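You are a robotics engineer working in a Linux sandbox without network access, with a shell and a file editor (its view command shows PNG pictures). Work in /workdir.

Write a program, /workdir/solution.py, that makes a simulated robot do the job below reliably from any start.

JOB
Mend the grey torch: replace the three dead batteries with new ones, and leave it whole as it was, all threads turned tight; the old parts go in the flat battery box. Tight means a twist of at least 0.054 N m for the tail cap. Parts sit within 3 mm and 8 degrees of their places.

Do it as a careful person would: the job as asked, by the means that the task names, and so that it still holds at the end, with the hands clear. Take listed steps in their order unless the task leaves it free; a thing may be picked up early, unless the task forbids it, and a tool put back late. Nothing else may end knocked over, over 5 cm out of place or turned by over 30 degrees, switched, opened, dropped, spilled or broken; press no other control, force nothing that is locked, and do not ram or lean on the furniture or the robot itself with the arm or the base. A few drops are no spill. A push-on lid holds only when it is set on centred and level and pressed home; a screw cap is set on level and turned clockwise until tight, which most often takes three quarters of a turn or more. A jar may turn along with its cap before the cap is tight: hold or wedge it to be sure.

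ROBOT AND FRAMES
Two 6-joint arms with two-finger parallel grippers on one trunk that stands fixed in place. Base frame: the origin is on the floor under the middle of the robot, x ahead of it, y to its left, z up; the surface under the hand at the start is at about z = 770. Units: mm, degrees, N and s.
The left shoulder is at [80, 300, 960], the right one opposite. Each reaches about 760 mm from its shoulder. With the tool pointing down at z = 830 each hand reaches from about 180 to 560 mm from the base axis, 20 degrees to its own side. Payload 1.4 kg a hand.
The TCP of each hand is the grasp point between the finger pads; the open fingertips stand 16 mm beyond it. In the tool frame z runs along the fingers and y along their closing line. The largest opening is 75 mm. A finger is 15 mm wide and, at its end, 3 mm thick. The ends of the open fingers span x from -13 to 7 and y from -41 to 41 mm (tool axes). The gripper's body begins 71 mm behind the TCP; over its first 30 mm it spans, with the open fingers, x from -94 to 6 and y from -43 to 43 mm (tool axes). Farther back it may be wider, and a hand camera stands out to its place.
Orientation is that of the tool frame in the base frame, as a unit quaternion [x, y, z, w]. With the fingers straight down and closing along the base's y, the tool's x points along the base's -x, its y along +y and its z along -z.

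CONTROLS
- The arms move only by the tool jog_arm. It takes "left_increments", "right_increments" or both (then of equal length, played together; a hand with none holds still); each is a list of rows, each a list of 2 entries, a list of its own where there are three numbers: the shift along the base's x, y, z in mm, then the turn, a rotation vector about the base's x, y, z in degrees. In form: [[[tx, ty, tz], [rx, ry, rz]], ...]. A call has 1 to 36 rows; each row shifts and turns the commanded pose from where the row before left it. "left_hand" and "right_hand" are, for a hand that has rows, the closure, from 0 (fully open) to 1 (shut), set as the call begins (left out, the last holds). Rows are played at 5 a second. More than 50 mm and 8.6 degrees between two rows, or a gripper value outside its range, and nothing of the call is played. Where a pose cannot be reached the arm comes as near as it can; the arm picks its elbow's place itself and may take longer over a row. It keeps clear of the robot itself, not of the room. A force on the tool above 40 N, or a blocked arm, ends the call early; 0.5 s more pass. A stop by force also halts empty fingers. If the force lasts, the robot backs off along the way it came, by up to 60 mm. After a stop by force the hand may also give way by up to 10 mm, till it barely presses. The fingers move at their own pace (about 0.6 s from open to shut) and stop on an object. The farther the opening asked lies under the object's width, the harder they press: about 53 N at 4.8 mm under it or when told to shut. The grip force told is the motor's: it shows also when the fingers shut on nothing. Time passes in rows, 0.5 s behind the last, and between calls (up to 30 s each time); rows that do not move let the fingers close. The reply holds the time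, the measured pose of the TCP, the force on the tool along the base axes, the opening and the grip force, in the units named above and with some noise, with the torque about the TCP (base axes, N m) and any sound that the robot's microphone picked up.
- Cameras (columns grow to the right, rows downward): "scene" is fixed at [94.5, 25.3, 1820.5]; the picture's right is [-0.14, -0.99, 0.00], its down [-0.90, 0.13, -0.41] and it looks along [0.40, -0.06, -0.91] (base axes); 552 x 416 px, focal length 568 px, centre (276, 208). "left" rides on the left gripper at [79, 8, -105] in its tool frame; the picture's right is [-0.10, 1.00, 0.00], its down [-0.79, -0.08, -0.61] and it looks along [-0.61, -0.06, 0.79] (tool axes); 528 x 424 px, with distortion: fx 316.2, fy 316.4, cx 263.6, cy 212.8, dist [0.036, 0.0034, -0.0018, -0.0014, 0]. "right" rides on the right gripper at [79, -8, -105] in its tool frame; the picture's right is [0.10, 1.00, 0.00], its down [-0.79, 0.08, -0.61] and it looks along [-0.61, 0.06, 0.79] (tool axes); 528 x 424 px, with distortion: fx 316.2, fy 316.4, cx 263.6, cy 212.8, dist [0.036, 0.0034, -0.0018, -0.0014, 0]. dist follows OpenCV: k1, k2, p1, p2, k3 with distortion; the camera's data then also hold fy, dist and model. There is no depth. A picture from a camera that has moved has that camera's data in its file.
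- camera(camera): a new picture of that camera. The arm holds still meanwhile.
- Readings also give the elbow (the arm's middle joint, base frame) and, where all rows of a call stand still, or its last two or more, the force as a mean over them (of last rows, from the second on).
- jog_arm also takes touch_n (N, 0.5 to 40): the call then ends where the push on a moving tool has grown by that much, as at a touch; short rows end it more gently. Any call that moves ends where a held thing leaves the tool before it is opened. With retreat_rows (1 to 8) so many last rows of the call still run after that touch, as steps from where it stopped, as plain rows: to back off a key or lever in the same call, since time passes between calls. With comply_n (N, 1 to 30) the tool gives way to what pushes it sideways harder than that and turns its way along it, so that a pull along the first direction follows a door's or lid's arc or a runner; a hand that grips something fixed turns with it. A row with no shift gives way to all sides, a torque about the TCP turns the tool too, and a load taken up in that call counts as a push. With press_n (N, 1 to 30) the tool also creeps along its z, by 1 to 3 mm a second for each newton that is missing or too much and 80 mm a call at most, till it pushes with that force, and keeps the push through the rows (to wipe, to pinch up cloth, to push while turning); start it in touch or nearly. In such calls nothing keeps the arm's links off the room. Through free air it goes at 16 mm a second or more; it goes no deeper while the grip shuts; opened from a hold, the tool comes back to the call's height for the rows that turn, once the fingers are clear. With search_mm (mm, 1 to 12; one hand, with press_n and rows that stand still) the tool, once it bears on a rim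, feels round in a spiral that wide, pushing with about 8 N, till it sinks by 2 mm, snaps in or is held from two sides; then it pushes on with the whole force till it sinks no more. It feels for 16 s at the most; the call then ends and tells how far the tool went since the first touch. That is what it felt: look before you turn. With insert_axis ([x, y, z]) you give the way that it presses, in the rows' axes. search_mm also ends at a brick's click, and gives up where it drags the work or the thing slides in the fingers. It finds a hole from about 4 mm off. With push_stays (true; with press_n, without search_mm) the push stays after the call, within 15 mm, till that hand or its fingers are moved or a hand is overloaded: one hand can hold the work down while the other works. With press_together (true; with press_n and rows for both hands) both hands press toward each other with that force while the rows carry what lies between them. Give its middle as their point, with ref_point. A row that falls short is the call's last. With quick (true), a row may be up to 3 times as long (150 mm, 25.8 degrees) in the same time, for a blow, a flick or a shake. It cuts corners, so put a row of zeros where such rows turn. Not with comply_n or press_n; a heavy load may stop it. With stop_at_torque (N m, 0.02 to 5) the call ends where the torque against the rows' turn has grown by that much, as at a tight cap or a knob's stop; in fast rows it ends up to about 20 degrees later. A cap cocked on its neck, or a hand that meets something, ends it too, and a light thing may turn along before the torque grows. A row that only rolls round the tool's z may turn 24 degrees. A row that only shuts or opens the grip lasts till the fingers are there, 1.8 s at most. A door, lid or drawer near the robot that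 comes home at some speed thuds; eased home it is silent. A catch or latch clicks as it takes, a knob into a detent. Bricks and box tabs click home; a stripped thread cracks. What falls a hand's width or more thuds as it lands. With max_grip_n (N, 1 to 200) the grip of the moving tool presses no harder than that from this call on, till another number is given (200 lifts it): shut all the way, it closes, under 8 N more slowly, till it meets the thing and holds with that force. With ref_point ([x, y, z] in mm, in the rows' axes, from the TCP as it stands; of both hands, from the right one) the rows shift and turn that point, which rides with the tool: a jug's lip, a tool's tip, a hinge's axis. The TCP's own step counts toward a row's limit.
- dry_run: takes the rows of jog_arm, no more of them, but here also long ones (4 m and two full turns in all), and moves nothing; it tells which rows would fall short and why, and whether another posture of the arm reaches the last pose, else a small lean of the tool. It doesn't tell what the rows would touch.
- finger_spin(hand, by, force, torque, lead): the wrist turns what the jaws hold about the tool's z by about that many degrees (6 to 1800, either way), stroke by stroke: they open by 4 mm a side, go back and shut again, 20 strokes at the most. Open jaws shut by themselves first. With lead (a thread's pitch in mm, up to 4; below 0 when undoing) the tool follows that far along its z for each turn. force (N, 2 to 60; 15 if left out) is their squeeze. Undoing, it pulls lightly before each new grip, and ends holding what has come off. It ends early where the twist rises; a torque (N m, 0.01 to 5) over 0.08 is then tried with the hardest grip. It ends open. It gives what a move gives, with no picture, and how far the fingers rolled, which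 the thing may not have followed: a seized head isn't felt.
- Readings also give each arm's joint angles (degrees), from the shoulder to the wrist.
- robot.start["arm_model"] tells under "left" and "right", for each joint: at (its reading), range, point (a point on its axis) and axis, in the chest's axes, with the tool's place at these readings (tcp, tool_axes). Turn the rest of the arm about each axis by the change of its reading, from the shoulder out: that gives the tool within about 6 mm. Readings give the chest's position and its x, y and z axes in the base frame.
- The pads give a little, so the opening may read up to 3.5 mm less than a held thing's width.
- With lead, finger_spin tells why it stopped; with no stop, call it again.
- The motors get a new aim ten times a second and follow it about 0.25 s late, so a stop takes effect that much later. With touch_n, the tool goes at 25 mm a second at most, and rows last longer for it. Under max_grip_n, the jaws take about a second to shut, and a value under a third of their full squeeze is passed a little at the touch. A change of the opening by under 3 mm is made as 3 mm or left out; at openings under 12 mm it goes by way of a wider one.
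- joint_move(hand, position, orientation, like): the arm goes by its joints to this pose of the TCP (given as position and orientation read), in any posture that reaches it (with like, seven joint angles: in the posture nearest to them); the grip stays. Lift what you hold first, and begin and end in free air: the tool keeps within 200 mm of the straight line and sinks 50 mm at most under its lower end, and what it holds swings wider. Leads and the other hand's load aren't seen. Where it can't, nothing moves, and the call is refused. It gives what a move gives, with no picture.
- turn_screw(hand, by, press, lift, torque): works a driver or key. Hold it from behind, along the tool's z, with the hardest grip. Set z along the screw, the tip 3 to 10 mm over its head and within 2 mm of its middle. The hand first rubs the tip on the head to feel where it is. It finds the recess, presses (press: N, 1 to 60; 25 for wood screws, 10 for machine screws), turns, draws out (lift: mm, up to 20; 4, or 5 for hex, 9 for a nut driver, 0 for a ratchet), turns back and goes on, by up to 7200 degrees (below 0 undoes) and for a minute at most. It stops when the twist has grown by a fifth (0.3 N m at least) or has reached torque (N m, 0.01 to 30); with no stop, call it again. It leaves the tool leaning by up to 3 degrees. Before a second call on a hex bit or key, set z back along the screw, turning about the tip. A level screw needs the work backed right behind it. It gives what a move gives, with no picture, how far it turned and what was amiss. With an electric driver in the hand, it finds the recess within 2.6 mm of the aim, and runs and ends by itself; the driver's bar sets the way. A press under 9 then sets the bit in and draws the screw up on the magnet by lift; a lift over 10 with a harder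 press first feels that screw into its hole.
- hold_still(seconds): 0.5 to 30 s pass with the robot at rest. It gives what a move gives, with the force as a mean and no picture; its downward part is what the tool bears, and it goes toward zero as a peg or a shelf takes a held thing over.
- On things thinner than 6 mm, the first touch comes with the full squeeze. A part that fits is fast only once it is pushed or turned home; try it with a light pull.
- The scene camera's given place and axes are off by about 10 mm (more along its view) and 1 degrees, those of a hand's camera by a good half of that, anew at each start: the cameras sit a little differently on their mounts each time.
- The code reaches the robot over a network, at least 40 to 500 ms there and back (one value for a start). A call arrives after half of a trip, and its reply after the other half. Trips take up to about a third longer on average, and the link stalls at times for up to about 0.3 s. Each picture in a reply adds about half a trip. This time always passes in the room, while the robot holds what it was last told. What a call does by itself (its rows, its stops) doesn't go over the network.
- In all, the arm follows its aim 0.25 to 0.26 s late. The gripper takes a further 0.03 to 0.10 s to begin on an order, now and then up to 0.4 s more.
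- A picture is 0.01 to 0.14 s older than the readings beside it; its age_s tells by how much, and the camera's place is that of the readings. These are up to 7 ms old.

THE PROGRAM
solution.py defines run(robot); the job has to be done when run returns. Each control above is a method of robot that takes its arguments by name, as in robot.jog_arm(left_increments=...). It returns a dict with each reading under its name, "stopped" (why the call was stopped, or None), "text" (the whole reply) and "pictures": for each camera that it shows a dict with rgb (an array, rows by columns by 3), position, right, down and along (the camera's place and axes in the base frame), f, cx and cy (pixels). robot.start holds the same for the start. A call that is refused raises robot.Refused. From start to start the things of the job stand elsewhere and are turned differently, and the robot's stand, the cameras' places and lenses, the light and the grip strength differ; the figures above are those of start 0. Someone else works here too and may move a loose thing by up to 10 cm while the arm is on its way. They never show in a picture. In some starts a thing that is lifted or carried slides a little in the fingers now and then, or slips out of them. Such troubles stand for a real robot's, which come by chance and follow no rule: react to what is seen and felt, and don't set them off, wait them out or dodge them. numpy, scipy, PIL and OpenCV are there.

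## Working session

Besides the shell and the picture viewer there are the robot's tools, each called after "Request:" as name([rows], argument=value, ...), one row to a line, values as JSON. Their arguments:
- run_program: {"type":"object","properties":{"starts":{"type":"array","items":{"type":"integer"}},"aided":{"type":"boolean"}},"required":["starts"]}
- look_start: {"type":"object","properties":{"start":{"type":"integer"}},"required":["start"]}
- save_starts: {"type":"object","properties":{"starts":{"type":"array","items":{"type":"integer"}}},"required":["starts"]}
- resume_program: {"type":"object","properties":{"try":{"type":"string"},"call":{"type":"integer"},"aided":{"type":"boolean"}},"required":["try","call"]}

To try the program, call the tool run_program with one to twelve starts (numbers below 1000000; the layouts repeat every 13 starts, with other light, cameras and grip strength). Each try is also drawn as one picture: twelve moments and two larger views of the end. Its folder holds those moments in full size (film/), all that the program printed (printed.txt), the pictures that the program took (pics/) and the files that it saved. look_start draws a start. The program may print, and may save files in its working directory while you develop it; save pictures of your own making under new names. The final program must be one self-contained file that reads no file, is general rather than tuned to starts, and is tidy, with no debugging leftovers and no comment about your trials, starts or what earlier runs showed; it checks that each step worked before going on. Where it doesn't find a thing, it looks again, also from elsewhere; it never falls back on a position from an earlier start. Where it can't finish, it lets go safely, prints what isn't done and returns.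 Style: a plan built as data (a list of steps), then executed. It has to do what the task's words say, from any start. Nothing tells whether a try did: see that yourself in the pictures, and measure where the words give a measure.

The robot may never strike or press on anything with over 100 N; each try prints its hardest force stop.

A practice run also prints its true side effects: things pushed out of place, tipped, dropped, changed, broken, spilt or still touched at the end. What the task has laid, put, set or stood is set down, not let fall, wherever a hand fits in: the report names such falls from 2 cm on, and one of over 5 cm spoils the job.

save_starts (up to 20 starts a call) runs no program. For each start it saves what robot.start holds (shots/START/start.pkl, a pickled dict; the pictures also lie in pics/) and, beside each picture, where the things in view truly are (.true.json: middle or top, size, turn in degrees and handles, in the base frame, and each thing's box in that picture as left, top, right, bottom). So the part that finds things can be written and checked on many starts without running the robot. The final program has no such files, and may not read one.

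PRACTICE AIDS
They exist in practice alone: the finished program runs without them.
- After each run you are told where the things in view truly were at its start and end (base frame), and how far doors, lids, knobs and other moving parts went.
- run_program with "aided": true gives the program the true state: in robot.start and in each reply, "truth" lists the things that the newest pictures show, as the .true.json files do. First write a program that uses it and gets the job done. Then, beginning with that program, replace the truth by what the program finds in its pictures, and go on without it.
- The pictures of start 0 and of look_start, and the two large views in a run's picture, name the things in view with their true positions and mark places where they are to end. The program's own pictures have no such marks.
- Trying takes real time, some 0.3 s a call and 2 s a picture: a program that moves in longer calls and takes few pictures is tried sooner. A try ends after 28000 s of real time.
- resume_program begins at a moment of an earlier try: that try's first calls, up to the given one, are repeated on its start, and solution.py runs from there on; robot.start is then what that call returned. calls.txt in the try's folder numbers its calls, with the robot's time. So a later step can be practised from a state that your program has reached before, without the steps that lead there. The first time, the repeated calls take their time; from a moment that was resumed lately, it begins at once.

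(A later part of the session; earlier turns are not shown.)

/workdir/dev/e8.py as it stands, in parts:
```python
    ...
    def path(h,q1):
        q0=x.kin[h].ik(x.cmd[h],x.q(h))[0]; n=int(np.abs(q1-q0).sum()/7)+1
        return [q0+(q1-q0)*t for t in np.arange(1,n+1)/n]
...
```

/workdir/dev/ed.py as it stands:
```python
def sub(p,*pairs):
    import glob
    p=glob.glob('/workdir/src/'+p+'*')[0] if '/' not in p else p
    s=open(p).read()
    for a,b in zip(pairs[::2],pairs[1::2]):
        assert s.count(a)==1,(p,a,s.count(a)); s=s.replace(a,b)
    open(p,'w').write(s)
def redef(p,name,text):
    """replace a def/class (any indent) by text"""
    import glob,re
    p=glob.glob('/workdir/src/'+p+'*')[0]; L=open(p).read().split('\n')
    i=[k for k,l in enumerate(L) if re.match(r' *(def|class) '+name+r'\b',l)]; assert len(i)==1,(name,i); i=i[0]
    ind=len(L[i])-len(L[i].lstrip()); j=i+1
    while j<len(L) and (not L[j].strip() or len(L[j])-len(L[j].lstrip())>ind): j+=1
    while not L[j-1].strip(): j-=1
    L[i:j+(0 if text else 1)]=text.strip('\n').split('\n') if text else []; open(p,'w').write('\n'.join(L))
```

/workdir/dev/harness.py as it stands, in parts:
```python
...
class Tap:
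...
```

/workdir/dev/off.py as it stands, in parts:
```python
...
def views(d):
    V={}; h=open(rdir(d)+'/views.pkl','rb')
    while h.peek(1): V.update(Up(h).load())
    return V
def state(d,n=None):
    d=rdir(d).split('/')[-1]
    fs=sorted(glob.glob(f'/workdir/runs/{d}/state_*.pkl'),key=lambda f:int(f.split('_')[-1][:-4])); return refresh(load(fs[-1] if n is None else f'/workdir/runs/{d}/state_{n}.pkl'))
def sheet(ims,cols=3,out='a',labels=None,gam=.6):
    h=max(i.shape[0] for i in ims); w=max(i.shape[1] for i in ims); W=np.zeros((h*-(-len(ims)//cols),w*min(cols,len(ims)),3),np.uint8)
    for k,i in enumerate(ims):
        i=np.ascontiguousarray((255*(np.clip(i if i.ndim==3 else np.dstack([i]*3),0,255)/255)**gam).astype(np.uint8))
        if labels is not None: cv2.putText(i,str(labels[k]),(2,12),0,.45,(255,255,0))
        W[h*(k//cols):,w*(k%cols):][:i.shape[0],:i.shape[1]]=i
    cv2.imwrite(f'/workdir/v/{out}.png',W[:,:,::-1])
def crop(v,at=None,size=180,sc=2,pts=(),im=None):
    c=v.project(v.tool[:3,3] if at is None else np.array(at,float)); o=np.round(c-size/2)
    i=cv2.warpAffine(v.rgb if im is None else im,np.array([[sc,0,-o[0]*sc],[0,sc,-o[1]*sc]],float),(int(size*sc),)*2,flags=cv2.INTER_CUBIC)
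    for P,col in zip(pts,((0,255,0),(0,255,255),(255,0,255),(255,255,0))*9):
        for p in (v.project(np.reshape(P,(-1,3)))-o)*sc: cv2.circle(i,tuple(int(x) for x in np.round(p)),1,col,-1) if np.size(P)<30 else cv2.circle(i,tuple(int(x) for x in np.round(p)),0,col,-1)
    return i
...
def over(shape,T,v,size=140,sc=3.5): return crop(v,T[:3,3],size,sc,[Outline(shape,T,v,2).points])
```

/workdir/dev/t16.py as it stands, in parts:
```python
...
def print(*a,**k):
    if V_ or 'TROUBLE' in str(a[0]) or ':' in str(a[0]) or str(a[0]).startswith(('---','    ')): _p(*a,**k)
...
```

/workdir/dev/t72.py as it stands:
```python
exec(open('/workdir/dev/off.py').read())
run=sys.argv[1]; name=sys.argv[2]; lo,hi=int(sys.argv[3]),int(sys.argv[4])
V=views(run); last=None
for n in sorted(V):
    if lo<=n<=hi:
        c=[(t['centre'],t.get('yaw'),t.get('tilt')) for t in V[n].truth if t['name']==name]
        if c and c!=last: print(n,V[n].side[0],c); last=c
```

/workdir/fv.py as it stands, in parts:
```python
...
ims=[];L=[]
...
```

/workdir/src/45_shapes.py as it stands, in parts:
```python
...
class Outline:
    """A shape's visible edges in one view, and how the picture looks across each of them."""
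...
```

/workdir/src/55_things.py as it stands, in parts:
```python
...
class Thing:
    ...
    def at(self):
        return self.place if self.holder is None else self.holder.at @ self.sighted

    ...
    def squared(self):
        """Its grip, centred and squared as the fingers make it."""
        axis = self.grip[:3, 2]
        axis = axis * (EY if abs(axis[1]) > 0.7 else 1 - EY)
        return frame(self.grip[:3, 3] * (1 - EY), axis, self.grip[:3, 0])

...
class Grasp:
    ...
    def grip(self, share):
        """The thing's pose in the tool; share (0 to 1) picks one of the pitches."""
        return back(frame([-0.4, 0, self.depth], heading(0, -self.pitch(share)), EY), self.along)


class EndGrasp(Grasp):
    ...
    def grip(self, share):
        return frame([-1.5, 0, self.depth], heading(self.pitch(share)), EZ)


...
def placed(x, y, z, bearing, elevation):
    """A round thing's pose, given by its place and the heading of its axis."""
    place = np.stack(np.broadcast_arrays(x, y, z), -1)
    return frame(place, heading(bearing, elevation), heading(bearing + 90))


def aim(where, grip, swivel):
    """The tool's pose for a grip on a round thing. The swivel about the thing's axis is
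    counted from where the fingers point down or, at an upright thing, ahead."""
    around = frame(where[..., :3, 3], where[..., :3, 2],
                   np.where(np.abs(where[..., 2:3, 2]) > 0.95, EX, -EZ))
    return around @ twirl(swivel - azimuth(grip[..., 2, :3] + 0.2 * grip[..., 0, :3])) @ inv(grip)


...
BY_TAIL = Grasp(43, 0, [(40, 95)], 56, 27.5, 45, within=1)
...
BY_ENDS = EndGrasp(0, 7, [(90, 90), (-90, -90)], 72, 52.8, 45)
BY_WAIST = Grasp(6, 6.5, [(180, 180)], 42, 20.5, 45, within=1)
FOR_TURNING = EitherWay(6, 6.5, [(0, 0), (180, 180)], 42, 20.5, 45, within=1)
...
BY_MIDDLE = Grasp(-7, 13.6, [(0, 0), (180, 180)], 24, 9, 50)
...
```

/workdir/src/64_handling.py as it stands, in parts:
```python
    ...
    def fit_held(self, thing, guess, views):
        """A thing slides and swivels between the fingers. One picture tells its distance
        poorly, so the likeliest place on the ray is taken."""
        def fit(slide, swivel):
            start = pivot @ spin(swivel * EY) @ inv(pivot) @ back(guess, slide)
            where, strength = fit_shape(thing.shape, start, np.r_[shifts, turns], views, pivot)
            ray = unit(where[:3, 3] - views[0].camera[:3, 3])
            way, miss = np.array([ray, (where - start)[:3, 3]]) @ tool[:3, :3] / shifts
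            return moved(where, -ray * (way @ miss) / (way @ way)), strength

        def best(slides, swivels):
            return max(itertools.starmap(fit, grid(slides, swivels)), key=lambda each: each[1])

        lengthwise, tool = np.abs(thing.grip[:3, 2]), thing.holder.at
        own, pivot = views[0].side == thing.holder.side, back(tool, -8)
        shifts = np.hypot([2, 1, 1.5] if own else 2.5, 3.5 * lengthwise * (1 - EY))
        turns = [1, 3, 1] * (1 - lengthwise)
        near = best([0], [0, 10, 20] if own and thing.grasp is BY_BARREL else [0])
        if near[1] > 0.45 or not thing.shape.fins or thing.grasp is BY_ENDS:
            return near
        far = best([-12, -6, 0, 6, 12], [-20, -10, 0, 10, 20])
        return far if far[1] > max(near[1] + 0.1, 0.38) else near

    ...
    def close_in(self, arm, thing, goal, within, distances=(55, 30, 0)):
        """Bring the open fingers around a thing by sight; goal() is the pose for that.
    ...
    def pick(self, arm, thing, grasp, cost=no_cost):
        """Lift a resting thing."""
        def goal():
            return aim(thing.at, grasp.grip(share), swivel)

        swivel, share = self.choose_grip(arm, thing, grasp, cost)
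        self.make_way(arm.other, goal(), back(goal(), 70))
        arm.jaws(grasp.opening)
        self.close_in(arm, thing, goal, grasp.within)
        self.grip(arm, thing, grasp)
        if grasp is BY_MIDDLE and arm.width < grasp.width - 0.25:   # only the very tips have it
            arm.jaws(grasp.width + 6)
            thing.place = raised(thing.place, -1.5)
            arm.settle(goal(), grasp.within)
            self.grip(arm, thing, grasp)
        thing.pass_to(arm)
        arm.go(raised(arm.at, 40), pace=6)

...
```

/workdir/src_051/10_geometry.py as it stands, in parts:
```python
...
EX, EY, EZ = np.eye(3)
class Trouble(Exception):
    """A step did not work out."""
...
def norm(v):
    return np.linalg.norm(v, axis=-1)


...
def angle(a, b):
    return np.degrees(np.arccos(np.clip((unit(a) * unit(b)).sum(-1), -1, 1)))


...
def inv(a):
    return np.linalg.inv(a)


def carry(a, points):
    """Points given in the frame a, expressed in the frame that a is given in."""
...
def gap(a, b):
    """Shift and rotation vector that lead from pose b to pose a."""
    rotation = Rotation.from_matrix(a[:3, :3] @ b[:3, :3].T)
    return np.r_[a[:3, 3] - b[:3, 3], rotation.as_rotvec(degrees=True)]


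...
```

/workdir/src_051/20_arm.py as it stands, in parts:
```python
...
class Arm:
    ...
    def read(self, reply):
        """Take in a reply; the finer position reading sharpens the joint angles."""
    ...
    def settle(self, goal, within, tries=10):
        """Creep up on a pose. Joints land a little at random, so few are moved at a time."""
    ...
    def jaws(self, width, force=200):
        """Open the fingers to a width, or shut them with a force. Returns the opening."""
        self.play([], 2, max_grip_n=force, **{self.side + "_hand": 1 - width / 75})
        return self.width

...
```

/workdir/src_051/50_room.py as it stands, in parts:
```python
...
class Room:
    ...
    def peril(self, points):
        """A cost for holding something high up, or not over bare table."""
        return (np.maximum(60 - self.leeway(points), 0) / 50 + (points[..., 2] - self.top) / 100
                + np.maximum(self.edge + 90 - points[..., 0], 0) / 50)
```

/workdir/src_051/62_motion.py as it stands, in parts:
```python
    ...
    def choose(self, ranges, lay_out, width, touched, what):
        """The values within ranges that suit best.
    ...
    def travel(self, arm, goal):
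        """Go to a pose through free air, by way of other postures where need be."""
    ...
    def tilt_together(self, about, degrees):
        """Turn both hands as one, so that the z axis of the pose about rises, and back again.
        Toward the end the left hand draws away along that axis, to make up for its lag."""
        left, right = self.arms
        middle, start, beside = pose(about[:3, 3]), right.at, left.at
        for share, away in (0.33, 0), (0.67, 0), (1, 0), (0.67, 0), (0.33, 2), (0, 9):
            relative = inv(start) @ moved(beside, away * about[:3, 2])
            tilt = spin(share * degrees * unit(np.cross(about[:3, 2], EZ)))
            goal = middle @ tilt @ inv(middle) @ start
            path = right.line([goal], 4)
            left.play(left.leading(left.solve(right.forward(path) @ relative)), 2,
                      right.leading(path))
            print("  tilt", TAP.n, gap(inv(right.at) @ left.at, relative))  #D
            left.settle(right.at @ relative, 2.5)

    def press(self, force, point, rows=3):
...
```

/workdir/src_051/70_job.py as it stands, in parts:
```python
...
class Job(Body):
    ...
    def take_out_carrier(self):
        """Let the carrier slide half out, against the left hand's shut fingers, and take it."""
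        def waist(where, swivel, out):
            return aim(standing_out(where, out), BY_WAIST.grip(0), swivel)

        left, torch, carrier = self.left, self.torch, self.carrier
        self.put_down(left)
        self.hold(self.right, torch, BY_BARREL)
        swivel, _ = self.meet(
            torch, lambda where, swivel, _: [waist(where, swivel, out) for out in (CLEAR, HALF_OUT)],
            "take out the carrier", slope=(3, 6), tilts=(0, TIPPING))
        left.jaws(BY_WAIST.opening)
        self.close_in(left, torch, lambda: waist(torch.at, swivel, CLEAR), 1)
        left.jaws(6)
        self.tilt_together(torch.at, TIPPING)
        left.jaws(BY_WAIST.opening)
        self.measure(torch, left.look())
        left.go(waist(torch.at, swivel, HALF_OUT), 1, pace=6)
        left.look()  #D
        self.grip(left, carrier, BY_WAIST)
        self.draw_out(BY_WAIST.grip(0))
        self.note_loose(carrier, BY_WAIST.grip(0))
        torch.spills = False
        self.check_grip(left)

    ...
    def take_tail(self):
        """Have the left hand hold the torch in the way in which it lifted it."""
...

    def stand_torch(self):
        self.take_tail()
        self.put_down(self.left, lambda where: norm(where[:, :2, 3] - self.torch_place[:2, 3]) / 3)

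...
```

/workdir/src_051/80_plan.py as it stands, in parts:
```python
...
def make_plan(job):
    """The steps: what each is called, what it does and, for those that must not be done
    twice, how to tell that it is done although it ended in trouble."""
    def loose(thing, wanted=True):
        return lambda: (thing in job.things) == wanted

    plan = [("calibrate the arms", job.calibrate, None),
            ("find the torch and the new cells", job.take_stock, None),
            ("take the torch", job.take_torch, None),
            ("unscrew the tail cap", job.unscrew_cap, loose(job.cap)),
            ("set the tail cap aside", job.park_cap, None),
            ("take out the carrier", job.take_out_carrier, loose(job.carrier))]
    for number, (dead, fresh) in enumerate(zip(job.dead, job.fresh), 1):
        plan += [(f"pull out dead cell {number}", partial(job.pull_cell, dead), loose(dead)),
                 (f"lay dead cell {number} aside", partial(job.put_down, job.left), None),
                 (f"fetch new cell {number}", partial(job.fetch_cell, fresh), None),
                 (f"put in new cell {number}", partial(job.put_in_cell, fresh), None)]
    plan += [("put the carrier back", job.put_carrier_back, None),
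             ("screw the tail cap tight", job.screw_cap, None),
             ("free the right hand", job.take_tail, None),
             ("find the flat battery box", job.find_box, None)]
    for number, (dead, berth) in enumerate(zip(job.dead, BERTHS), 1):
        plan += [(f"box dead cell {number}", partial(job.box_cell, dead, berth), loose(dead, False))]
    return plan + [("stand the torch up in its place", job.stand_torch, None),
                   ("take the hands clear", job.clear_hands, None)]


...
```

```bash
cd /workdir && grep -n "l torch" runs/051_start88/log.txt | sed -n '/1[01][0-9][0-9] l/p' | tail -8 | cut -c1-120; python3 dev/t72.py 051_start88 torch 1100 1320; cat fv.py | head -20; python3 - <<'EOF'
exec(open('/workdir/dev/off.py').read())
V=views('051_start88'); ims=[];lab=[]
for n in sorted(V):
    v=V[n]
    if 1130<n<=1318 and v.side=='left':
        f=v.fits[-1] if hasattr(v,'fits') else None
        ims.append(crop(v,None,260,1.4,[Outline(f[0],f[2],v,2).points] if f else ())); lab.append(n)
for n in (1163,1169,1176,1192):
    v=V[n]; f=v.fits[-1]; ims.append(crop(v,None,260,1.4,[Outline(f[0],f[2],v,2).points])); lab.append(n)
sheet(ims,4,labels=lab)
EOF
```

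```text
384:  measure 1069 l torch [-0.3 -1.2 -1.3 -0.4  0.5 -0.5] 0.48
386:  measure 1085 l torch [-0.2 -0.7 -0.9 -0.4 -0.7  0.1] 0.5
388:  measure 1099 l torch [ 0.2  1.4 -0.3  0.2  0.4 -0. ] 0.52
390:  measure 1116 l torch [-0.1 -0.9 -0.3 -0.2  0.  -0.1] 0.57
396:  measure 1137 l torch [-1.3 -1.4  1.5 -1.8 -1.4 -1.1] 0.6
397:  measure 1140 l torch [-0.2  0.1  0.  -0.2 -0.1 -0.1] 0.52
398:  measure 1143 l torch [-0.   0.  -0.4 -0.1  0.2 -0.3] 0.49
400:  measure 1152 l torch [ 0.2  0.3  0.2  0.1 -0.4  0.4] 0.65
1116 l [([404.0, 100.0, 851.0], -58.0, 47)]
1134 r [([412.0, 16.0, 854.0], -81.0, 62)]
1143 l [([413.0, 16.0, 854.0], -81.0, 62)]
1152 l [([412.0, 17.0, 854.0], -80.0, 62)]
1155 r [([412.0, 18.0, 853.0], -80.0, 62)]
1159 r [([411.0, 18.0, 852.0], -80.0, 61)]
1163 r [([403.0, 321.0, 822.0], -54.0, 33)]
1169 r [([404.0, 321.0, 822.0], -54.0, 33)]
1249 r [([404.0, 321.0, 823.0], -54.0, 33)]
1260 r [([404.0, 321.0, 823.0], -54.0, 32)]
1305 l [([337.0, 189.0, 866.0], -20.0, 44)]
1318 l [([327.0, 222.0, 786.0], -28.0, 91)]
#!/usr/bin/env python3
# fv.py run size scale cols n...   views with their fits -> v/a.png
exec(open('/workdir/dev/off.py').read())
V=views(sys.argv[1]); size,sc,cols=int(sys.argv[2]),float(sys.argv[3]),int(sys.argv[4]); K=sorted(V); ns=[]
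for a in sys.argv[5:] or [':']:
    if ':' in a: ns+=eval(f'K[{a}]')
    elif '..' in a: lo,hi=map(int,a.split('..')); ns+=[k for k in K if lo<=k<=hi]
    else: ns.append(int(a))
ims=[];L=[]
for n in ns:
    v=V[n]; F=getattr(v,'fits',[]); best={}
    for f in F:
        if f[3]>=best.get(id(f[0]),f)[3]: best[id(f[0])]=f
    F=list(best.values())
    ims.append(crop(v,F[-1][2][:3,3] if F else carry(v.tool,8*EZ),size,sc,[Outline(f[0],f[2],v,2).points for f in F])); L.append(f'{n}{v.side[0]} '+' '.join(f'{f[3]:.2f}' for f in F))
sheet(ims,cols,labels=L)
```

View /workdir/v/a.png

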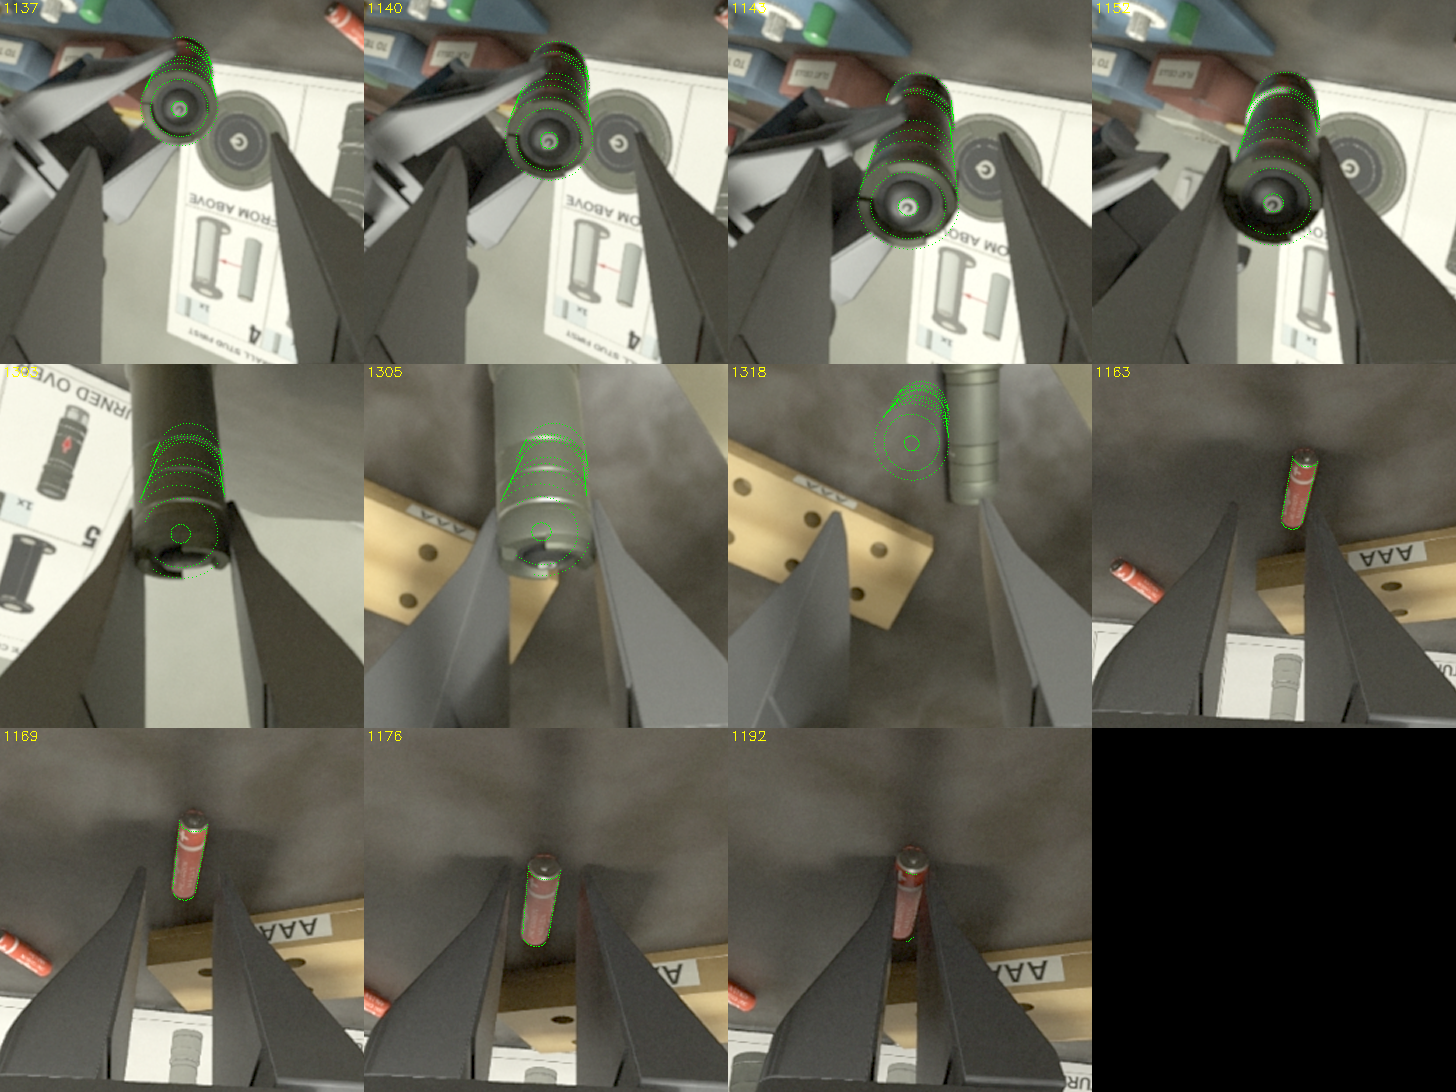

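```bash
cd /workdir && cat > /tmp/e.py <<'EOF'
import sys
sys.path.insert(0,'/workdir/dev')
from ed import *
sub('64','''        if near[1] > 0.45 or not thing.shape.fins or thing.grasp is BY_ENDS:
            return near
        far = best([-12, -6, 0, 6, 12], [-20, -10, 0, 10, 20])
''','''        if near[1] < 0.45 and thing.grasp in (BY_WAIST, FOR_TURNING):
            far = best(range(-12, 13, 6), range(-20, 21, 10))
        elif near[1] < 0.45 and own and thing.grasp is BY_TAIL:
            far = best([-4, 0, 4], range(-60, 61, 8))
        else:
            return near
''','''        self.close_in(arm, thing, goal, grasp.within)
        self.grip(arm, thing, grasp)
        if grasp is BY_MIDDLE''','''        self.close_in(arm, thing, goal, grasp.within)
        if norm((goal() - arm.at)[:3, 3]) > 6:
            raise Trouble(f"the {arm.side} hand does not get to the {thing.name}")
        self.grip(arm, thing, grasp)
        if grasp is BY_MIDDLE''')
EOF
python3 /tmp/e.py; grep -h unsettled runs/051_*/log.txt | cut -c1-70 | head -40; cat > dev/t102.py <<'EOF'
exec(open('/workdir/dev/off.py').read())
J=state('051_start88',1302); V=views('051_start88'); TAP=Tap.__new__(Tap); TAP.n=0
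t=J.torch; ims=[]
for n in (1303,1305):
    v=V[n]; J.left.q=v.q; J.left.lash=v.lash
    t0=time.time(); w,s=J.fit_held(t,J.left.at@t.squared(),[v]); print(n,s,time.time()-t0,gap(inv(J.left.at)@w,t.grip),w[:3,3],angle(w[:3,2],EZ))
    ims.append(over(t.shape,w,v,300,1.5))
sheet(ims)
EOF
python3 dev/t102.py
```

```text
  unsettled 516 [-0.07  0.17  0.14 -0.23  0.28  0.17]
  unsettled 247 [ 0.68  0.43  1.43  0.43  0.44 -0.23]
  unsettled 344 [-0.53 -0.53 -0.95 -0.06  0.39  0.08]
  unsettled 524 [ 0.29  0.45  0.91  0.45 -0.05  0.26]
  unsettled 1169 [-1.02 -1.24  0.17 -0.38 -0.61 -0.3 ]
  unsettled 682 [ 0.72 -0.23  0.24 -0.18 -0.39 -0.04]
  unsettled 870 [ 0.22  0.65  0.09 -0.12 -0.2   0.24]
  unsettled 193 [-0.03  0.1   0.81  0.15 -0.11  0.62]
  unsettled 276 [ 1.45  0.98 -0.78  0.92 -0.05 -0.24]
  unsettled 306 [ 3.65  0.65 -5.97  0.13 -2.54  0.  ]
  unsettled 335 [ 5.87  0.92 -3.77  0.42 -2.92  0.21]
  unsettled 426 [ 0.05 -0.09 -0.5   0.49  0.81 -0.06]
  unsettled 253 [-0.17 -0.48 -0.37  0.44  0.37 -0.27]
  unsettled 682 [-2.49 -0.28 -0.61 -0.2   0.25  0.19]
  unsettled 851 [ 0.56  1.26 -0.17 -0.35  0.03  0.11]
  unsettled 251 [ 0.31 -0.09 -0.72  0.02  0.62  0.2 ]
  unsettled 570 [ 2.24 -2.04 -1.64 -0.06 -0.16 -0.11]
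  unsettled 530 [ 0.67 -0.79  1.06  0.17 -0.27 -0.07]
  unsettled 708 [-0.73  0.59 -0.86  0.19 -0.11 -0.1 ]
  unsettled 735 [ 0.03 -0.29  0.56  0.32 -0.   -0.08]
  unsettled 253 [ 0.96  0.62 -1.14  0.11 -0.45  0.01]
  unsettled 525 [-0.67 -0.13 -1.07  0.14 -0.2   0.16]
  unsettled 705 [-2.49  1.66 -0.43  0.33  0.32 -0.05]
  unsettled 782 [ 1.85 -0.81  4.38 -0.63 -0.2  -0.05]
  unsettled 812 [ 1.74  0.41  1.03 -0.11  0.1  -0.06]
  unsettled 1186 [-1.97 -3.39 -9.28  0.01  1.09 -0.05]
  unsettled 1386 [ 1.34 -3.72 -2.14 -0.21 -0.72 -0.33]
  unsettled 252 [ 0.85  1.73 -0.3   0.46  0.39 -0.07]
  unsettled 461 [ 0.   -0.36  0.75  0.29 -0.18 -0.1 ]
  unsettled 689 [-1.22  0.25 -1.34 -0.44 -0.46 -0.08]
  unsettled 1294 [-1.04 -0.07 -1.66 -0.19 -0.02  0.06]
1303 0.5248702836714876 3.5661087036132812 [31.59 -1.67  3.48  0.64 45.85  0.03] [408.3  321.95 820.1 ] 29.526138364764538
1305 0.4292857016734801 3.503255605697632 [ -8.29   0.99 -12.28  -0.05 -19.18   0.09] [359.01 227.53 865.66] 17.992318232115434
```

```bash
cd /workdir && for s in 80 81 83 84 86 87 89; do sed -n '/mark.*box dead cell 3/,/mark.*stand/p' runs/051_start$s/log.txt | grep "measure" | cut -c1-80; python3 dev/t72.py 051_start$s torch 900 2000 | tail -9 | awk '{print $1,$NF}' | tr '\n' ' '; echo; done
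```

```text
  measure 1157 l torch [ 0.1 -0.1 -0.2  0.4  0.2 -0.3] 0.49
  measure 1159 l torch [ 0.8 -0.7 -1.5 -0.1 -1.4 -0.3] 0.67
  measure 1174 l torch [-2.   1.2 -0.5 -0.5  0.1 -0. ] 0.66
1068 43)] 1083 43)] 1098 42)] 1113 42)] 1116 42)] 1138 42)] 1143 42)] 1159 1)] 1174 0)] 
  measure 1142 l torch [-0.5  0.5  0.5  0.1  0.   0.2] 0.63
  measure 1144 l torch [-0.2  0.2  0.1  0.3 -0.3  0. ] 0.6
  measure 1155 l torch [-0.6 -0.7  0.4  0.1  0.2 -0. ] 0.71
1077 64)] 1083 64)] 1091 64)] 1094 64)] 1103 64)] 1116 64)] 1138 64)] 1144 0)] 1155 0)] 
  measure 1253 l torch [ 0.3 -0.  -0.6 -0.1 -0.1 -0.2] 0.71
  measure 1255 l torch [-0.5 -0.1  0.2 -0.1 -0.2 -0.1] 0.63
  measure 1267 l torch [ 1.3  2.3  1.7  0.1  0.1 -0. ] 0.68
1201 60)] 1207 60)] 1210 60)] 1213 60)] 1219 60)] 1240 60)] 1243 60)] 1255 1)] 1267 0)] 
  measure 1319 l torch [ 0.8 -0.7  0.2 -0.3 -0.5 -0.6] 0.71
  measure 1321 l torch [ 0.3  0.3  0.3 -0.  -0.2 -0.1] 0.67
  measure 1335 l torch [-0.4  0.3  0.2 -0.   0.5 -0. ] 0.61
1244 43)] 1271 43)] 1286 43)] 1290 42)] 1304 42)] 1306 41)] 1315 41)] 1321 1)] 1335 0)] 
  measure 1182 l torch [-1.  -0.2  1.1 -1.2  0.1 -0.6] 0.49
  measure 1184 l torch [-0.2  0.2 -0.4  0.6 -0.  -0. ] 0.65
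  measure 1196 l torch [-0.5  0.1 -0.  -0.1 -0.  -0. ] 0.68
1107 46)] 1109 46)] 1125 46)] 1136 46)] 1153 46)] 1163 46)] 1166 46)] 1184 1)] 1196 0)] 
  measure 1141 l torch [-0.  -0.1  0.1 -0.1 -0.3  0.1] 0.72
  measure 1144 l torch [ 0.7  0.2 -0.3 -0.  -0.6 -0.1] 0.62
  measure 1159 l torch [ 1.2  0.2  0.2 -0.   0.  -0. ] 0.86
1079 36)] 1084 36)] 1094 36)] 1107 36)] 1111 35)] 1116 35)] 1127 35)] 1144 2)] 1159 0)] 
  measure 1283 l torch [-0.   0.   0.2 -0.  -0.1 -0.1] 0.65
  measure 1285 l torch [ 0.4  0.2  0.7  0.4 -0.8  0. ] 0.62
  measure 1299 l torch [-0.9 -0.1 -0.7  0.3  0.4 -0. ] 0.7
1202 62)] 1208 62)] 1219 62)] 1254 61)] 1264 61)] 1271 61)] 1279 61)] 1285 1)] 1299 0)] 
```

```bash
cd /workdir && cat > /tmp/e.py <<'EOF'
import sys
sys.path.insert(0,'/workdir/dev')
from ed import *
sub('62','''        for share, away in (0.33, 0), (0.67, 0), (1, 0), (0.67, 0), (0.33, 2), (0, 9):
''','''        for share, away in (0.15, 0), (0.45, 0), (0.75, 0), (1, 0), (0.7, 0), (0.35, 2), (0, 9):
''','''            left.settle(right.at @ relative, 2.5)
''','''            right.bias = right.bias + 0.7 * (path[-1] - right.true_q)      # its load drags it down
            left.settle(right.at @ relative, 2.5)
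''')
sub('70','''        left.jaws(6)
        self.tilt_together''','''        left.jaws(11)
        self.tilt_together''','''    def stand_torch(self):
''','''    def hold_torch_aside(self):
        """Let the torch hang from the left hand, so that its weight does not swivel it."""
        def tool(x, y, z, swivel):
            return aim(placed(x, y, z, 0, 90), self.torch.grip, swivel)

        def lay_out(x, y, z, swivel):
            goal = tool(x, y, z, swivel)
            return self.room.peril(goal[:, :3, 3]) + (400 - y) / 50, [{self.left: goal}]

        self.take_tail()
        choice = self.choose([(220, 440), (200, 400), (870, 920), (-180, 180)], lay_out, None, None,
                             "hold the torch aside")
        self.travel(self.left, tool(*choice))

    def stand_torch(self):
''')
sub('80','''("free the right hand", job.take_tail, None)''','''("free the right hand", job.hold_torch_aside, None)''')
EOF
python3 /tmp/e.py; sed -n '/def peril/,/^    def [a-z_]*(self.*):$/p' src/50_room.py | head -20; awk '/mark.*fetch new cell 2/,/mark.*put in new cell 2/' runs/051_start84/log.txt | grep -v "choose\|ring" | cut -c1-130 | head -70
```

```text
    def peril(self, points):
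        """A cost for holding something high up, or not over bare table."""
        return (np.maximum(60 - self.leeway(points), 0) / 50 + (points[..., 2] - self.top) / 100
                + np.maximum(self.edge + 90 - points[..., 0], 0) / 50)


== mark 608 t=974 fetch new cell 2 16:15 342 MB
  measure 609 r carrier [ 1.   0.3  0.2 -0.   0.2 -0.2] 1.0 turn 0+-3 err 1
  askew [2.57]
  measure 612 l new cell [ 0.6  1.1 -0.4 -0.3 -0.   0.4] 1.71
  measure 616 l new cell [ 0.4  0.1  0.1 -0.2 -0.  -0.2] 1.7
  measure 618 l new cell [ 0.3 -0.2  0.3 -0.4 -0.   0.2] 1.69
  grip 621 new cell 9.2
  measure 623 l new cell [ 0.  -0.6 -0.1 -0.3 -0.  -0. ] 1.63
  measure 628 r carrier [-0.2  0.4  0.2  2.2  1.2 -0.4] 1.0 turn -2+-4 err 3
  measure 631 l carrier [-0.7  0.4 -0.7  2.   1.7  0. ] 0.73 turn -2+-6 err 6
  measure 634 l carrier [ 0.5 -0.   0.2 -4.3 -2.7  0.1] 0.83 turn 5+-5 err -3
  measure 638 l new cell [-0.1 -0.1  0.   0.3 -0.3  0.6] 1.38
  measure 638 l carrier [ 0.4 -0.1  0.  -4.3 -2.2  1.3] 0.75 turn 5+-5 err -7
  measure 638 r new cell [-0.6 -0.3 -0.  -0.8  1.  -1.5] 1.3
  measure 638 r carrier [ 0.  -0.9  0.1  4.4  2.1 -1. ] 1.0 turn -5+-5 err -1
  both [13.2  0.7 -5. ] [13.2  0.4 -4.7] [14.4  1.4 -4.2] [14.2  0.4 -4.7]
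  feel 647 0 4 [-2.1  1.1 -1.4  0.2 19.4  0. ] 7.0 3.0
  feel 650 3 5 [ 0.1  1.  -2.1  0.3 19.6 -0.2] 8.0 8.0
  feel 652 5 5 [ 1.1  0.9 -2.2  0.2 19.9 -0.2] 9.0 8.0
  feel 654 7 5 [ 1.8  1.3 -2.4  0.3 19.9  0.2] 11.0 11.0
  feel 657 4 7 [ 2.9  0.7 -4.1  0.  13.7 -0.2] 4.0 7.0
  feel 660 3 8 [ 3.   0.8 -4.1  0.1  8.4 -0.1] 9.0 9.0
  feel 663 1 13 [ 3.3  0.8 -7.1 -0.1  5.8 -0.3] 16.0 13.0
  feel 666 0 17 [ 2.6  1.2 -9.1  0.1  4.9 -0.5] 19.0 17.0
  proud 669 [  0.3   0.2 -18.    0.6   0.2  22. ] 1.11 [1.2, 1.5]
  measure 673 l new cell [-1.   0.  -0.2  0.  -1.9 -0.3] 1.51
  unsettled 682 [-2.49 -0.28 -0.61 -0.2   0.25  0.19]
  measure 687 l new cell [-1.6 -2.3 -1.1 -0.   0.7  0.4] 1.62
put in new cell 2: a new cell does not go into its slot
  TROUBLE 687 ['carry_out', 'put_in_cell', 'seat_cell']
  measure 692 r carrier [ 0.7 -0.   0.8  2.2  1.1 -0.4] 1.0 turn -2+-4 err 1
  askew [0.07]
  measure 695 l new cell [ 1.  -0.3 -0.6 -0.   0.5 -0.2] 1.68
  measure 697 l new cell [-0.2 -0.1 -0.8 -0.   0.6 -0.1] 1.69
  measure 699 l new cell [ 0.5  0.5 -0.5 -0.   0.4  0.1] 1.62
  grip 703 new cell 9.2
  measure 705 l new cell [-0.1  0.2 -0.  -0.   0.4 -0. ] 1.66
  measure 709 r carrier [ 0.1 -0.2 -0.1 -2.2 -1.1  0.5] 1.0 turn 2+-5 err -1
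  measure 711 l carrier [-0.2  0.6 -0.9 -2.3 -0.8  0.7] 1.0 turn 2+-5 err -7
  measure 713 l carrier [ 0.5 -0.4  0.6 -2.  -1.5  0.5] 0.79 turn 2+-6 err -9
  measure 717 l new cell [ 0.  -0.   0.   0.3 -0.3  0.9] 1.18
  measure 717 l carrier [-0.2  0.2 -0.3  2.3  0.9 -0.7] 0.54 turn -2+-5 err -6
  measure 717 r new cell [-0.6 -2.2 -1.3 -1.1  1.1 -2.2] 1.0
  measure 717 r carrier [-0.1 -0.2  0.8  6.4  3.6 -1.4] 1.0 turn -8+-6 err 1
  both [15.8  0.6 -4.5] [15.5  0.2 -4.7] [13.5  1.9 -3.4] [13.9  0.  -3.7]
  feel 727 0 4 [-2.6  0.2  0.7  0.3 19.5  0. ] 6.0 4.0
  feel 730 3 5 [-0.1  1.2 -0.2  0.4 20.2 -0. ] 8.0 7.0
  feel 732 5 5 [ 1.1  1.6 -0.2  0.2 20.2 -0. ] 9.0 8.0
  feel 734 7 5 [ 1.7  1.5 -0.2  0.1 20.   0. ] 10.0 10.0
  feel 737 4 7 [ 2.   1.  -1.4 -0.1 13.4 -0.4] 4.0 8.0
  feel 740 3 8 [ 1.3  2.3 -3.1 -0.   7.4 -0.2] 10.0 10.0
  feel 743 1 13 [ 1.4  1.6 -7.   0.   5.9 -0.1] 13.0 13.0
  feel 746 0 17 [ 0.9  1.6 -8.8  0.   5.2 -0. ] 17.0 16.0
  proud 749 [ -3.    0.1 -18.   -0.6   0.1  21.9] 0.53 [1.5, 1.2]
  push 757 3.4000000000000004 [-1.6 -1.8 -8.4]
  push 758 8.5 [-2.4 -2.2 -6.4]
  push 759 17 [-3.3 -3.1 -3.6]
  measure 763 r carrier [ 1.2 -0.8  1.4 -2.2 -1.1  0.5] 1.0 turn 2+-4 err 0
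  proud 763 [ -0.5   0.3 -17.7  -0.2   0.3  22.3] 1.4 [1.2, 1.2]
== mark 763 t=1160 put in new cell 2 16:23 342 MB
```

```bash
cd /workdir && awk '/mark.*fetch new cell 3/,/mark.*put in new cell 3/' runs/051_start89/log.txt | grep -v "choose\|ring\|measure.*new cell" | cut -c1-130 | head -90
```

```text
== mark 719 t=1133 fetch new cell 3 16:22 315 MB
  measure 720 r carrier [ 1.3  0.9 -0.6  3.2  0.4  3.8] 1.0 turn 5+-3 err -1
  askew [13.28]
  grip 731 new cell 9.0
  measure 735 r carrier [-0.2  0.2  0.1  1.3  0.1  2.1] 1.0 turn 2+-4 err -4
  measure 737 l carrier [-1.3 -1.5  1.1 -4.2  0.3 -6.3] 0.92 turn -8+-6 err 6
  measure 743 l carrier [-0.2  0.2  0.1  0.8 -0.8 -0.4] 0.88 turn 0+-6 err 2
  measure 745 l carrier [-0.  -0.   0.  -0.  -0.1  0. ] 0.88 turn 0+-6 err 2
  measure 745 r carrier [ 1.7  1.2 -1.3  3.3  0.5  6.7] 1.0 turn 8+-5 err -5
  both [14.2 -0.2  3.7] [13.9  0.6  4.8] [16.6  0.9  3.3] [16.3  0.1  3.1]
  feel 759 0 4 [-5.1 -2.3  0.3  0.4 20.   0.1] 5.0 2.0
  feel 762 3 5 [-2.2 -1.3 -2.4  0.  20.7 -0.3] 7.0 7.0
  feel 764 5 5 [-0.9 -0.3 -3.3 -0.3 20.2 -0.1] 7.0 7.0
  feel 766 7 5 [ 0.5  0.6 -4.8 -0.6 20.8 -0. ] 10.0 9.0
  feel 769 4 7 [ 0.6  1.7 -6.9 -0.3 13.7 -0.3] 6.0 8.0
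  feel 772 3 8 [ 0.5  1.8 -8.2 -0.4  8.1 -0.4] 8.0 8.0
  feel 775 1 13 [ -1.    1.9 -10.8  -0.3   6.7  -0.5] 17.0 13.0
  feel 778 0 17 [ -1.5   1.2 -12.1  -0.6   5.5  -0.5] 21.0 18.0
  proud 781 [ -2.9  -0.3 -19.1  -2.9  -0.3  20.9] 0.16 [1.5, 1.2]
  pull 784 7 0.5 9.0
  pull 785 12 49.5 9.0
put in new cell 3: a new cell does not go into its slot
  TROUBLE 802 ['carry_out', 'put_in_cell', 'seat_cell']
  measure 807 r carrier [ 0.5  0.3 -0.6 -1.5  0.1 -2. ] 1.0 turn -2+-3 err -1
  askew [13.28]
  grip 818 new cell 9.0
  measure 822 r carrier [ 0.  0.  0. -0.  0. -0.] 1.0 turn 0+-4 err -1
  measure 824 l carrier [-1.6 -1.   1.4 -1.6  0.3 -4.7] 1.03 turn -5+-5 err 5
  measure 829 l carrier [ 0.1  0.3 -0.1  1.   0.2  2.3] 0.65 turn 2+-6 err 3
  measure 832 l carrier [ 0.5  0.  -0.6 -3.2  0.2 -6.8] 0.99 turn -8+-7 err 11
  measure 832 r carrier [ 0.7  1.  -0.6  4.7 -0.8 11.5] 1.0 turn 12+-6 err -2
  both [15.9 -0.9  6.3] [16.4  0.7  6.3] [17.1  0.6  5. ] [17.2  0.5  5.3]
  feel 845 0 4 [-1.   2.1  5.2 -0.3 20.2 -0.1] 4.0 4.0
  feel 848 3 5 [28.9  2.   1.   1.1 15.6  1.8] 4.0 5.0
  ran 849 5 5 [ 74.4  -0.9 -12.6]
  proud 852 [  2.4  -0.1 -16.8   7.5  -0.1  22.9] 0.45 [1.2, -0.0]
put in new cell 3: a new cell does not go into its slot
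  TROUBLE 864 ['carry_out', 'put_in_cell', 'seat_cell']
  measure 869 r carrier [ 0.4 -0.2  0.1  0.  -0.   0. ] 1.0 turn 0+-2 err -3
  askew [10.78]
  grip 880 new cell 9.1
  measure 887 r carrier [-0.3  0.6  0.2  0.   0.  -0. ] 1.0 turn 0+-4 err -2
  measure 889 l carrier [-1.8 -0.8  1.2 -1.8  1.  -4.6] 1.11 turn -5+-4 err 1
  measure 893 l carrier [ 0.5  0.4 -0.3 -0.   0.   0. ] 0.76 turn 0+-5 err 0
  measure 896 l carrier [ 0.6 -0.1 -0.9  1.6  0.4  2.2] 0.81 turn 2+-5 err -2
  measure 896 r carrier [ 1.  -0.1 -0.2 -0.6 -1.1  0.1] 1.0 turn 0+-3 err -3
  both [15.  -0.6  6.6] [14.7  0.2  6.5] [17.3  0.8  4.4] [17.1 -0.1  4.5]
  feel 905 0 4 [-3.7 -0.  -2.   0.6 19.7  0. ] 4.0 4.0
  feel 908 3 5 [-2.3  0.8 -2.3  0.1 20.3 -0.4] 7.0 6.0
  feel 910 5 5 [-0.8  1.2 -2.   0.  20.3 -0.4] 8.0 8.0
  feel 912 7 5 [-0.   1.4 -2.1 -0.  20.4 -0.5] 9.0 10.0
  feel 915 4 7 [-0.4  0.7 -4.  -0.  12.9  0.7] 5.0 8.0
  feel 918 3 8 [-0.3  0.1 -4.6 -0.5  7.3  0.2] 7.0 9.0
  feel 921 1 13 [-1.  -0.7 -6.  -0.2  5.4  0. ] 13.0 13.0
  feel 924 0 17 [-1.6 -1.3 -6.7 -0.   4.2  0. ] 18.0 17.0
  proud 927 [ -0.4  -0.1 -18.9   0.7  -0.1  21.1] 0.62 [1.6, 1.2]
  push 936 3.4000000000000004 [  0.1   0.4 -11.6]
  push 937 8.5 [ 0.2  1.2 -9.4]
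  push 938 17 [-0.1  2.4 -5. ]
  measure 942 r carrier [ 0.7  0.6 -0.1  0.8 -0.3  2.3] 1.0 turn 2+-4 err -4
  proud 942 [ -1.2  -0.1 -18.9  -1.2  -0.1  21.1] 0.63 [1.2, 1.3]
== mark 942 t=1398 put in new cell 3 16:31 315 MB
```

```bash
cd /workdir && grep -A1 "proud" runs/051_start8[0-9]/log.txt | grep -v "^--" | sed 's/runs.051_start//; s/.log.txt.//' | awk '/proud/{printf "\n%s",$0;next} /ring/{printf "%s",$0}' | sed 's/  */ /g' | awk 'NR>1' | cut -c1-110 | awk '{print}' | head -64; python3 - <<'EOF'
exec(open('/workdir/dev/off.py').read())
ims=[];lab=[]
for s,ns in (('84',(669,749,763)),('89',(781,927,942,844,847,852))):
    V=views('051_start'+s)
    for n in ns:
        if n not in V: n=min(V,key=lambda k:abs(k-n))
        v=V[n]; f=v.fits[-1] if hasattr(v,'fits') else None
        ims.append(crop(v,carry(v.tool,8*EZ),170,2.8,[Outline(f[0],f[2],v,2).points] if f else ())); lab.append(f'{s} {n}')
sheet(ims,3,labels=lab)
EOF
```

```text
80 proud 408 [ 0.3 -0.2 -17.5 0.5 -0.2 22.5] 0.73 [1.5, 1.2]80 ring [0.35 0.03]
80 proud 422 [ -0.3 -0.2 -17.5 0.1 -0.2 22.5] 1.47 [1.2, 1.2]80 ring [ 0.79 -0.01]
80 proud 593 [ 0.2 -0.1 -17.8 2.5 -0.1 22.2] 1.09 [1.2, 1.7]80 ring [ 0.67 -0. ]
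80 proud 608 [ -0.3 -0.1 -17.7 -0.4 -0.1 22.3] 1.41 [1.2, 1.3]80 ring [0.73 0.01]
80 proud 782 [ -1. 0.1 -19.7 0.5 0.1 20.2] 1.24 [1.2, 1.5]80 ring [ 0.76 -0.02]
80 proud 799 [ -0.7 0. -20. -0.2 -0. 20. ] 1.65 [1.2, 1.2]80 ring [0.78 0. ]
81 proud 410 [ 1.7 0.1 -18.6 1.9 0.2 21.4] 1.21 [1.5, 1.2]81 ring [ 0.71 -0.01]
81 proud 423 [ -0.5 0.2 -18.4 0.1 0.2 21.6] 1.57 [1.2, 1.2]81 ring [ 0.71 -0. ]
81 proud 586 [ 0.1 0. -18.3 1.3 -0. 21.7] 1.13 [1.2, 1.9]81 ring [ 0.63 -0.01]
81 proud 600 [ -1.4 0.1 -18.1 -0.1 0.1 21.9] 1.28 [1.2, 1.2]81 ring [0.63 0. ]
81 proud 762 [ -1.1 -0.2 -18.7 1.2 -0.3 21.2] 1.09 [1.2, 1.6]81 ring [0.46 0.04]
81 proud 777 [ -0.5 -0.2 -18.8 -0.9 -0.2 21.2] 1.6 [1.2, 1.2]81 ring [ 0.5 -0.01]
83 proud 524 [ -1.3 -0. -18.5 -0.8 0. 21.5] 1.13 [1.5, 1.2]83 ring [ 0.44 -0.03]
83 proud 539 [ -0.3 -0.2 -17.7 -0.4 -0.2 22.3] 1.69 [1.2, 1.2]83 ring [ 0.45 -0.01]
83 proud 720 [ 0.2 -0.1 -18.3 0.3 -0.2 21.7] 1.3 [1.7, 1.2]83 ring [ 0.7 -0.01]
83 proud 735 [ 0.3 -0.1 -17.9 -0.2 -0.1 22.1] 1.88 [1.2, 1.3]83 ring [ 0.69 -0.01]
83 proud 908 [ 1. -0.1 -19.5 -0.8 -0.1 20.4] 1.16 [1.6, 1.2]83 ring [ 0.58 -0. ]
83 proud 923 [ 0.1 -0.1 -19.7 -0.7 -0. 20.3] 1.43 [1.2, 1.4]83 ring [ 0.66 -0. ]
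84 proud 473 [ -1.1 0.1 -18. 0.8 0.1 22. ] 1.08 [1.6, 1.2]84 ring [ 0.72 -0.01]
84 proud 490 [ -0.4 0.3 -18.3 -0.5 0.2 21.7] 1.53 [1.2, 1.2]84 ring [ 0.68 -0. ]
84 proud 669 [ 0.3 0.2 -18. 0.6 0.2 22. ] 1.11 [1.2, 1.5]84 ring [0.17 0.14]
84 proud 749 [ -3. 0.1 -18. -0.6 0.1 21.9] 0.53 [1.5, 1.2]84 ring [0.72 0.08]
84 proud 763 [ -0.5 0.3 -17.7 -0.2 0.3 22.3] 1.4 [1.2, 1.2]84 ring [ 0.7 -0. ]
84 proud 940 [ -0.5 0.2 -18.5 1. 0.2 21.5] 1.13 [1.5, 1.2]84 ring [ 0.66 -0.02]
84 proud 955 [ -1.2 0.3 -18.5 -0.4 0.2 21.5] 1.51 [1.2, 1.2]84 ring [ 0.68 -0. ]
85 proud 395 [ 1.4 -0.1 -18.1 1.9 -0.1 21.9] 0.81 [1.2, 1.7]85 ring [ 0.5 -0.02]
85 proud 407 [ 0.6 -0.4 -18. 0.6 -0.4 22. ] 1.04 [1.2, 1.2]85 ring [ 0.82 -0.01]
85 proud 713 [ 0.1 0.2 -18.9 0.8 0.2 21.1] 1.12 [1.2, 1.5]85 ring [ 0.71 -0.02]
85 proud 727 [ -0.8 0.3 -18.8 -0.4 0.3 21.2] 1.45 [1.2, 1.2]85 ring [ 0.77 -0.01]
85 proud 897 [ 1.9 -0.1 -19.2 1.8 -0.1 20.8] 0.76 [1.4, 1.2]85 ring [ 0.53 -0.04]
85 proud 911 [ -0. 0. -17.4 0.1 0. 22.6] 1.37 [1.2, 1.2]85 ring [ 0.61 -0. ]
86 proud 430 [ -0.3 0.1 -18.3 0.7 0.1 21.7] 1.39 [1.2, 1.5]86 ring [ 0.63 -0.01]
86 proud 445 [ -0.5 0.1 -17.9 0.3 0.2 22.1] 1.83 [1.2, 1.2]86 ring [ 0.59 -0. ]
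86 proud 621 [ 2.3 0.2 -19. 0.1 0.2 20.9] 1.25 [1.2, 2.0]86 ring [0.76 0.24]
86 proud 634 [ -0.5 0.2 -18.5 -0.1 0.1 21.5] 1.79 [1.2, 1.2]86 ring [0.65 0. ]
86 proud 807 [ 0.8 0.2 -18.7 0.7 0.2 21.3] 1.24 [1.2, 1.6]86 ring [ 0.68 -0. ]
86 proud 821 [ -0. 0.1 -18.5 0.1 0.1 21.5] 1.83 [1.2, 1.2]86 ring [ 0.62 -0. ]
87 proud 407 [ 2.1 -0.1 -17.9 -2.4 -0.1 21.8] 0.77 [1.2, 1.9]87 ring [0.15 0.02]
87 proud 421 [ -0.2 -0.2 -18.2 -0.3 -0.2 21.8] 1.62 [1.2, 1.3]87 ring [ 0.82 -0. ]
87 proud 586 [ 1.2 -0.2 -19. -0.3 -0.2 21. ] 0.98 [1.7, 1.2]87 ring [0.6 0.01]
87 proud 600 [ -0.8 -0.3 -19. -0.4 -0.3 21. ] 1.59 [1.2, 1.2]87 ring [ 0.79 -0.01]
87 proud 791 [ 0.3 -0.1 -18.4 1. -0.1 21.6] 1.07 [1.2, 1.5]87 ring [ 0.8 -0.01]
87 proud 805 [ -0.4 -0.1 -18.1 -0.1 -0.1 21.9] 1.74 [1.2, 1.2]87 ring [ 0.79 -0.01]
88 proud 421 [ -1. 0.1 -19.4 -0.8 0.1 20.6] 0.95 [1.5, 1.2]88 ring [ 0.32 -0.03]
88 proud 435 [ -0.5 0.1 -19.5 -0.5 0.1 20.5] 1.37 [1.2, 1.2]88 ring [ 0.48 -0.01]
88 proud 621 [ -1.2 0.1 -18.3 1.8 0.1 21.6] 1.17 [1.5, 1.2]88 ring [ 0.64 -0.05]
88 proud 635 [ -0.4 0.1 -18.9 -0.3 0.1 21.1] 1.62 [1.2, 1.2]88 ring [ 0.66 -0. ]
88 proud 886 [ -0.5 0.1 -19.2 1.5 0.1 20.7] 1.01 [1.2, 1.7]88 ring [ 0.54 -0.02]
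88 proud 902 [ -0.2 0.1 -19.3 -0.2 0.1 20.7] 1.53 [1.2, 1.4]88 ring [ 0.54 -0. ]
89 proud 406 [ -1.3 -0.1 -18.6 1. -0.2 21.3] 1.11 [1.2, 1.5]89 ring [ 0.4 -0.01]
89 proud 421 [ -0.8 -0. -18.2 -0.2 -0. 21.8] 1.64 [1.2, 1.2]89 ring [ 0.45 -0. ]
89 proud 594 [ 2.1 0.2 -18.1 1.7 0.2 21.9] 0.86 [1.2, 1.6]89 ring [ 0.71 -0.01]
89 proud 607 [ -0.4 0.2 -18.3 -0.6 0.2 21.7] 1.38 [1.2, 1.2]89 ring [ 0.86 -0.01]
89 proud 781 [ -2.9 -0.3 -19.1 -2.9 -0.3 20.9] 0.16 [1.5, 1.2]89 ring [ 0.02 -0.01]
89 proud 852 [ 2.4 -0.1 -16.8 7.5 -0.1 22.9] 0.45 [1.2, -0.0]89 ring [-0. 0.]
89 proud 927 [ -0.4 -0.1 -18.9 0.7 -0.1 21.1] 0.62 [1.6, 1.2]89 ring [ 0.81 -0.01]
89 proud 942 [ -1.2 -0.1 -18.9 -1.2 -0.1 21.1] 0.63 [1.2, 1.3]89 ring [ 0.75 -0.01]
```

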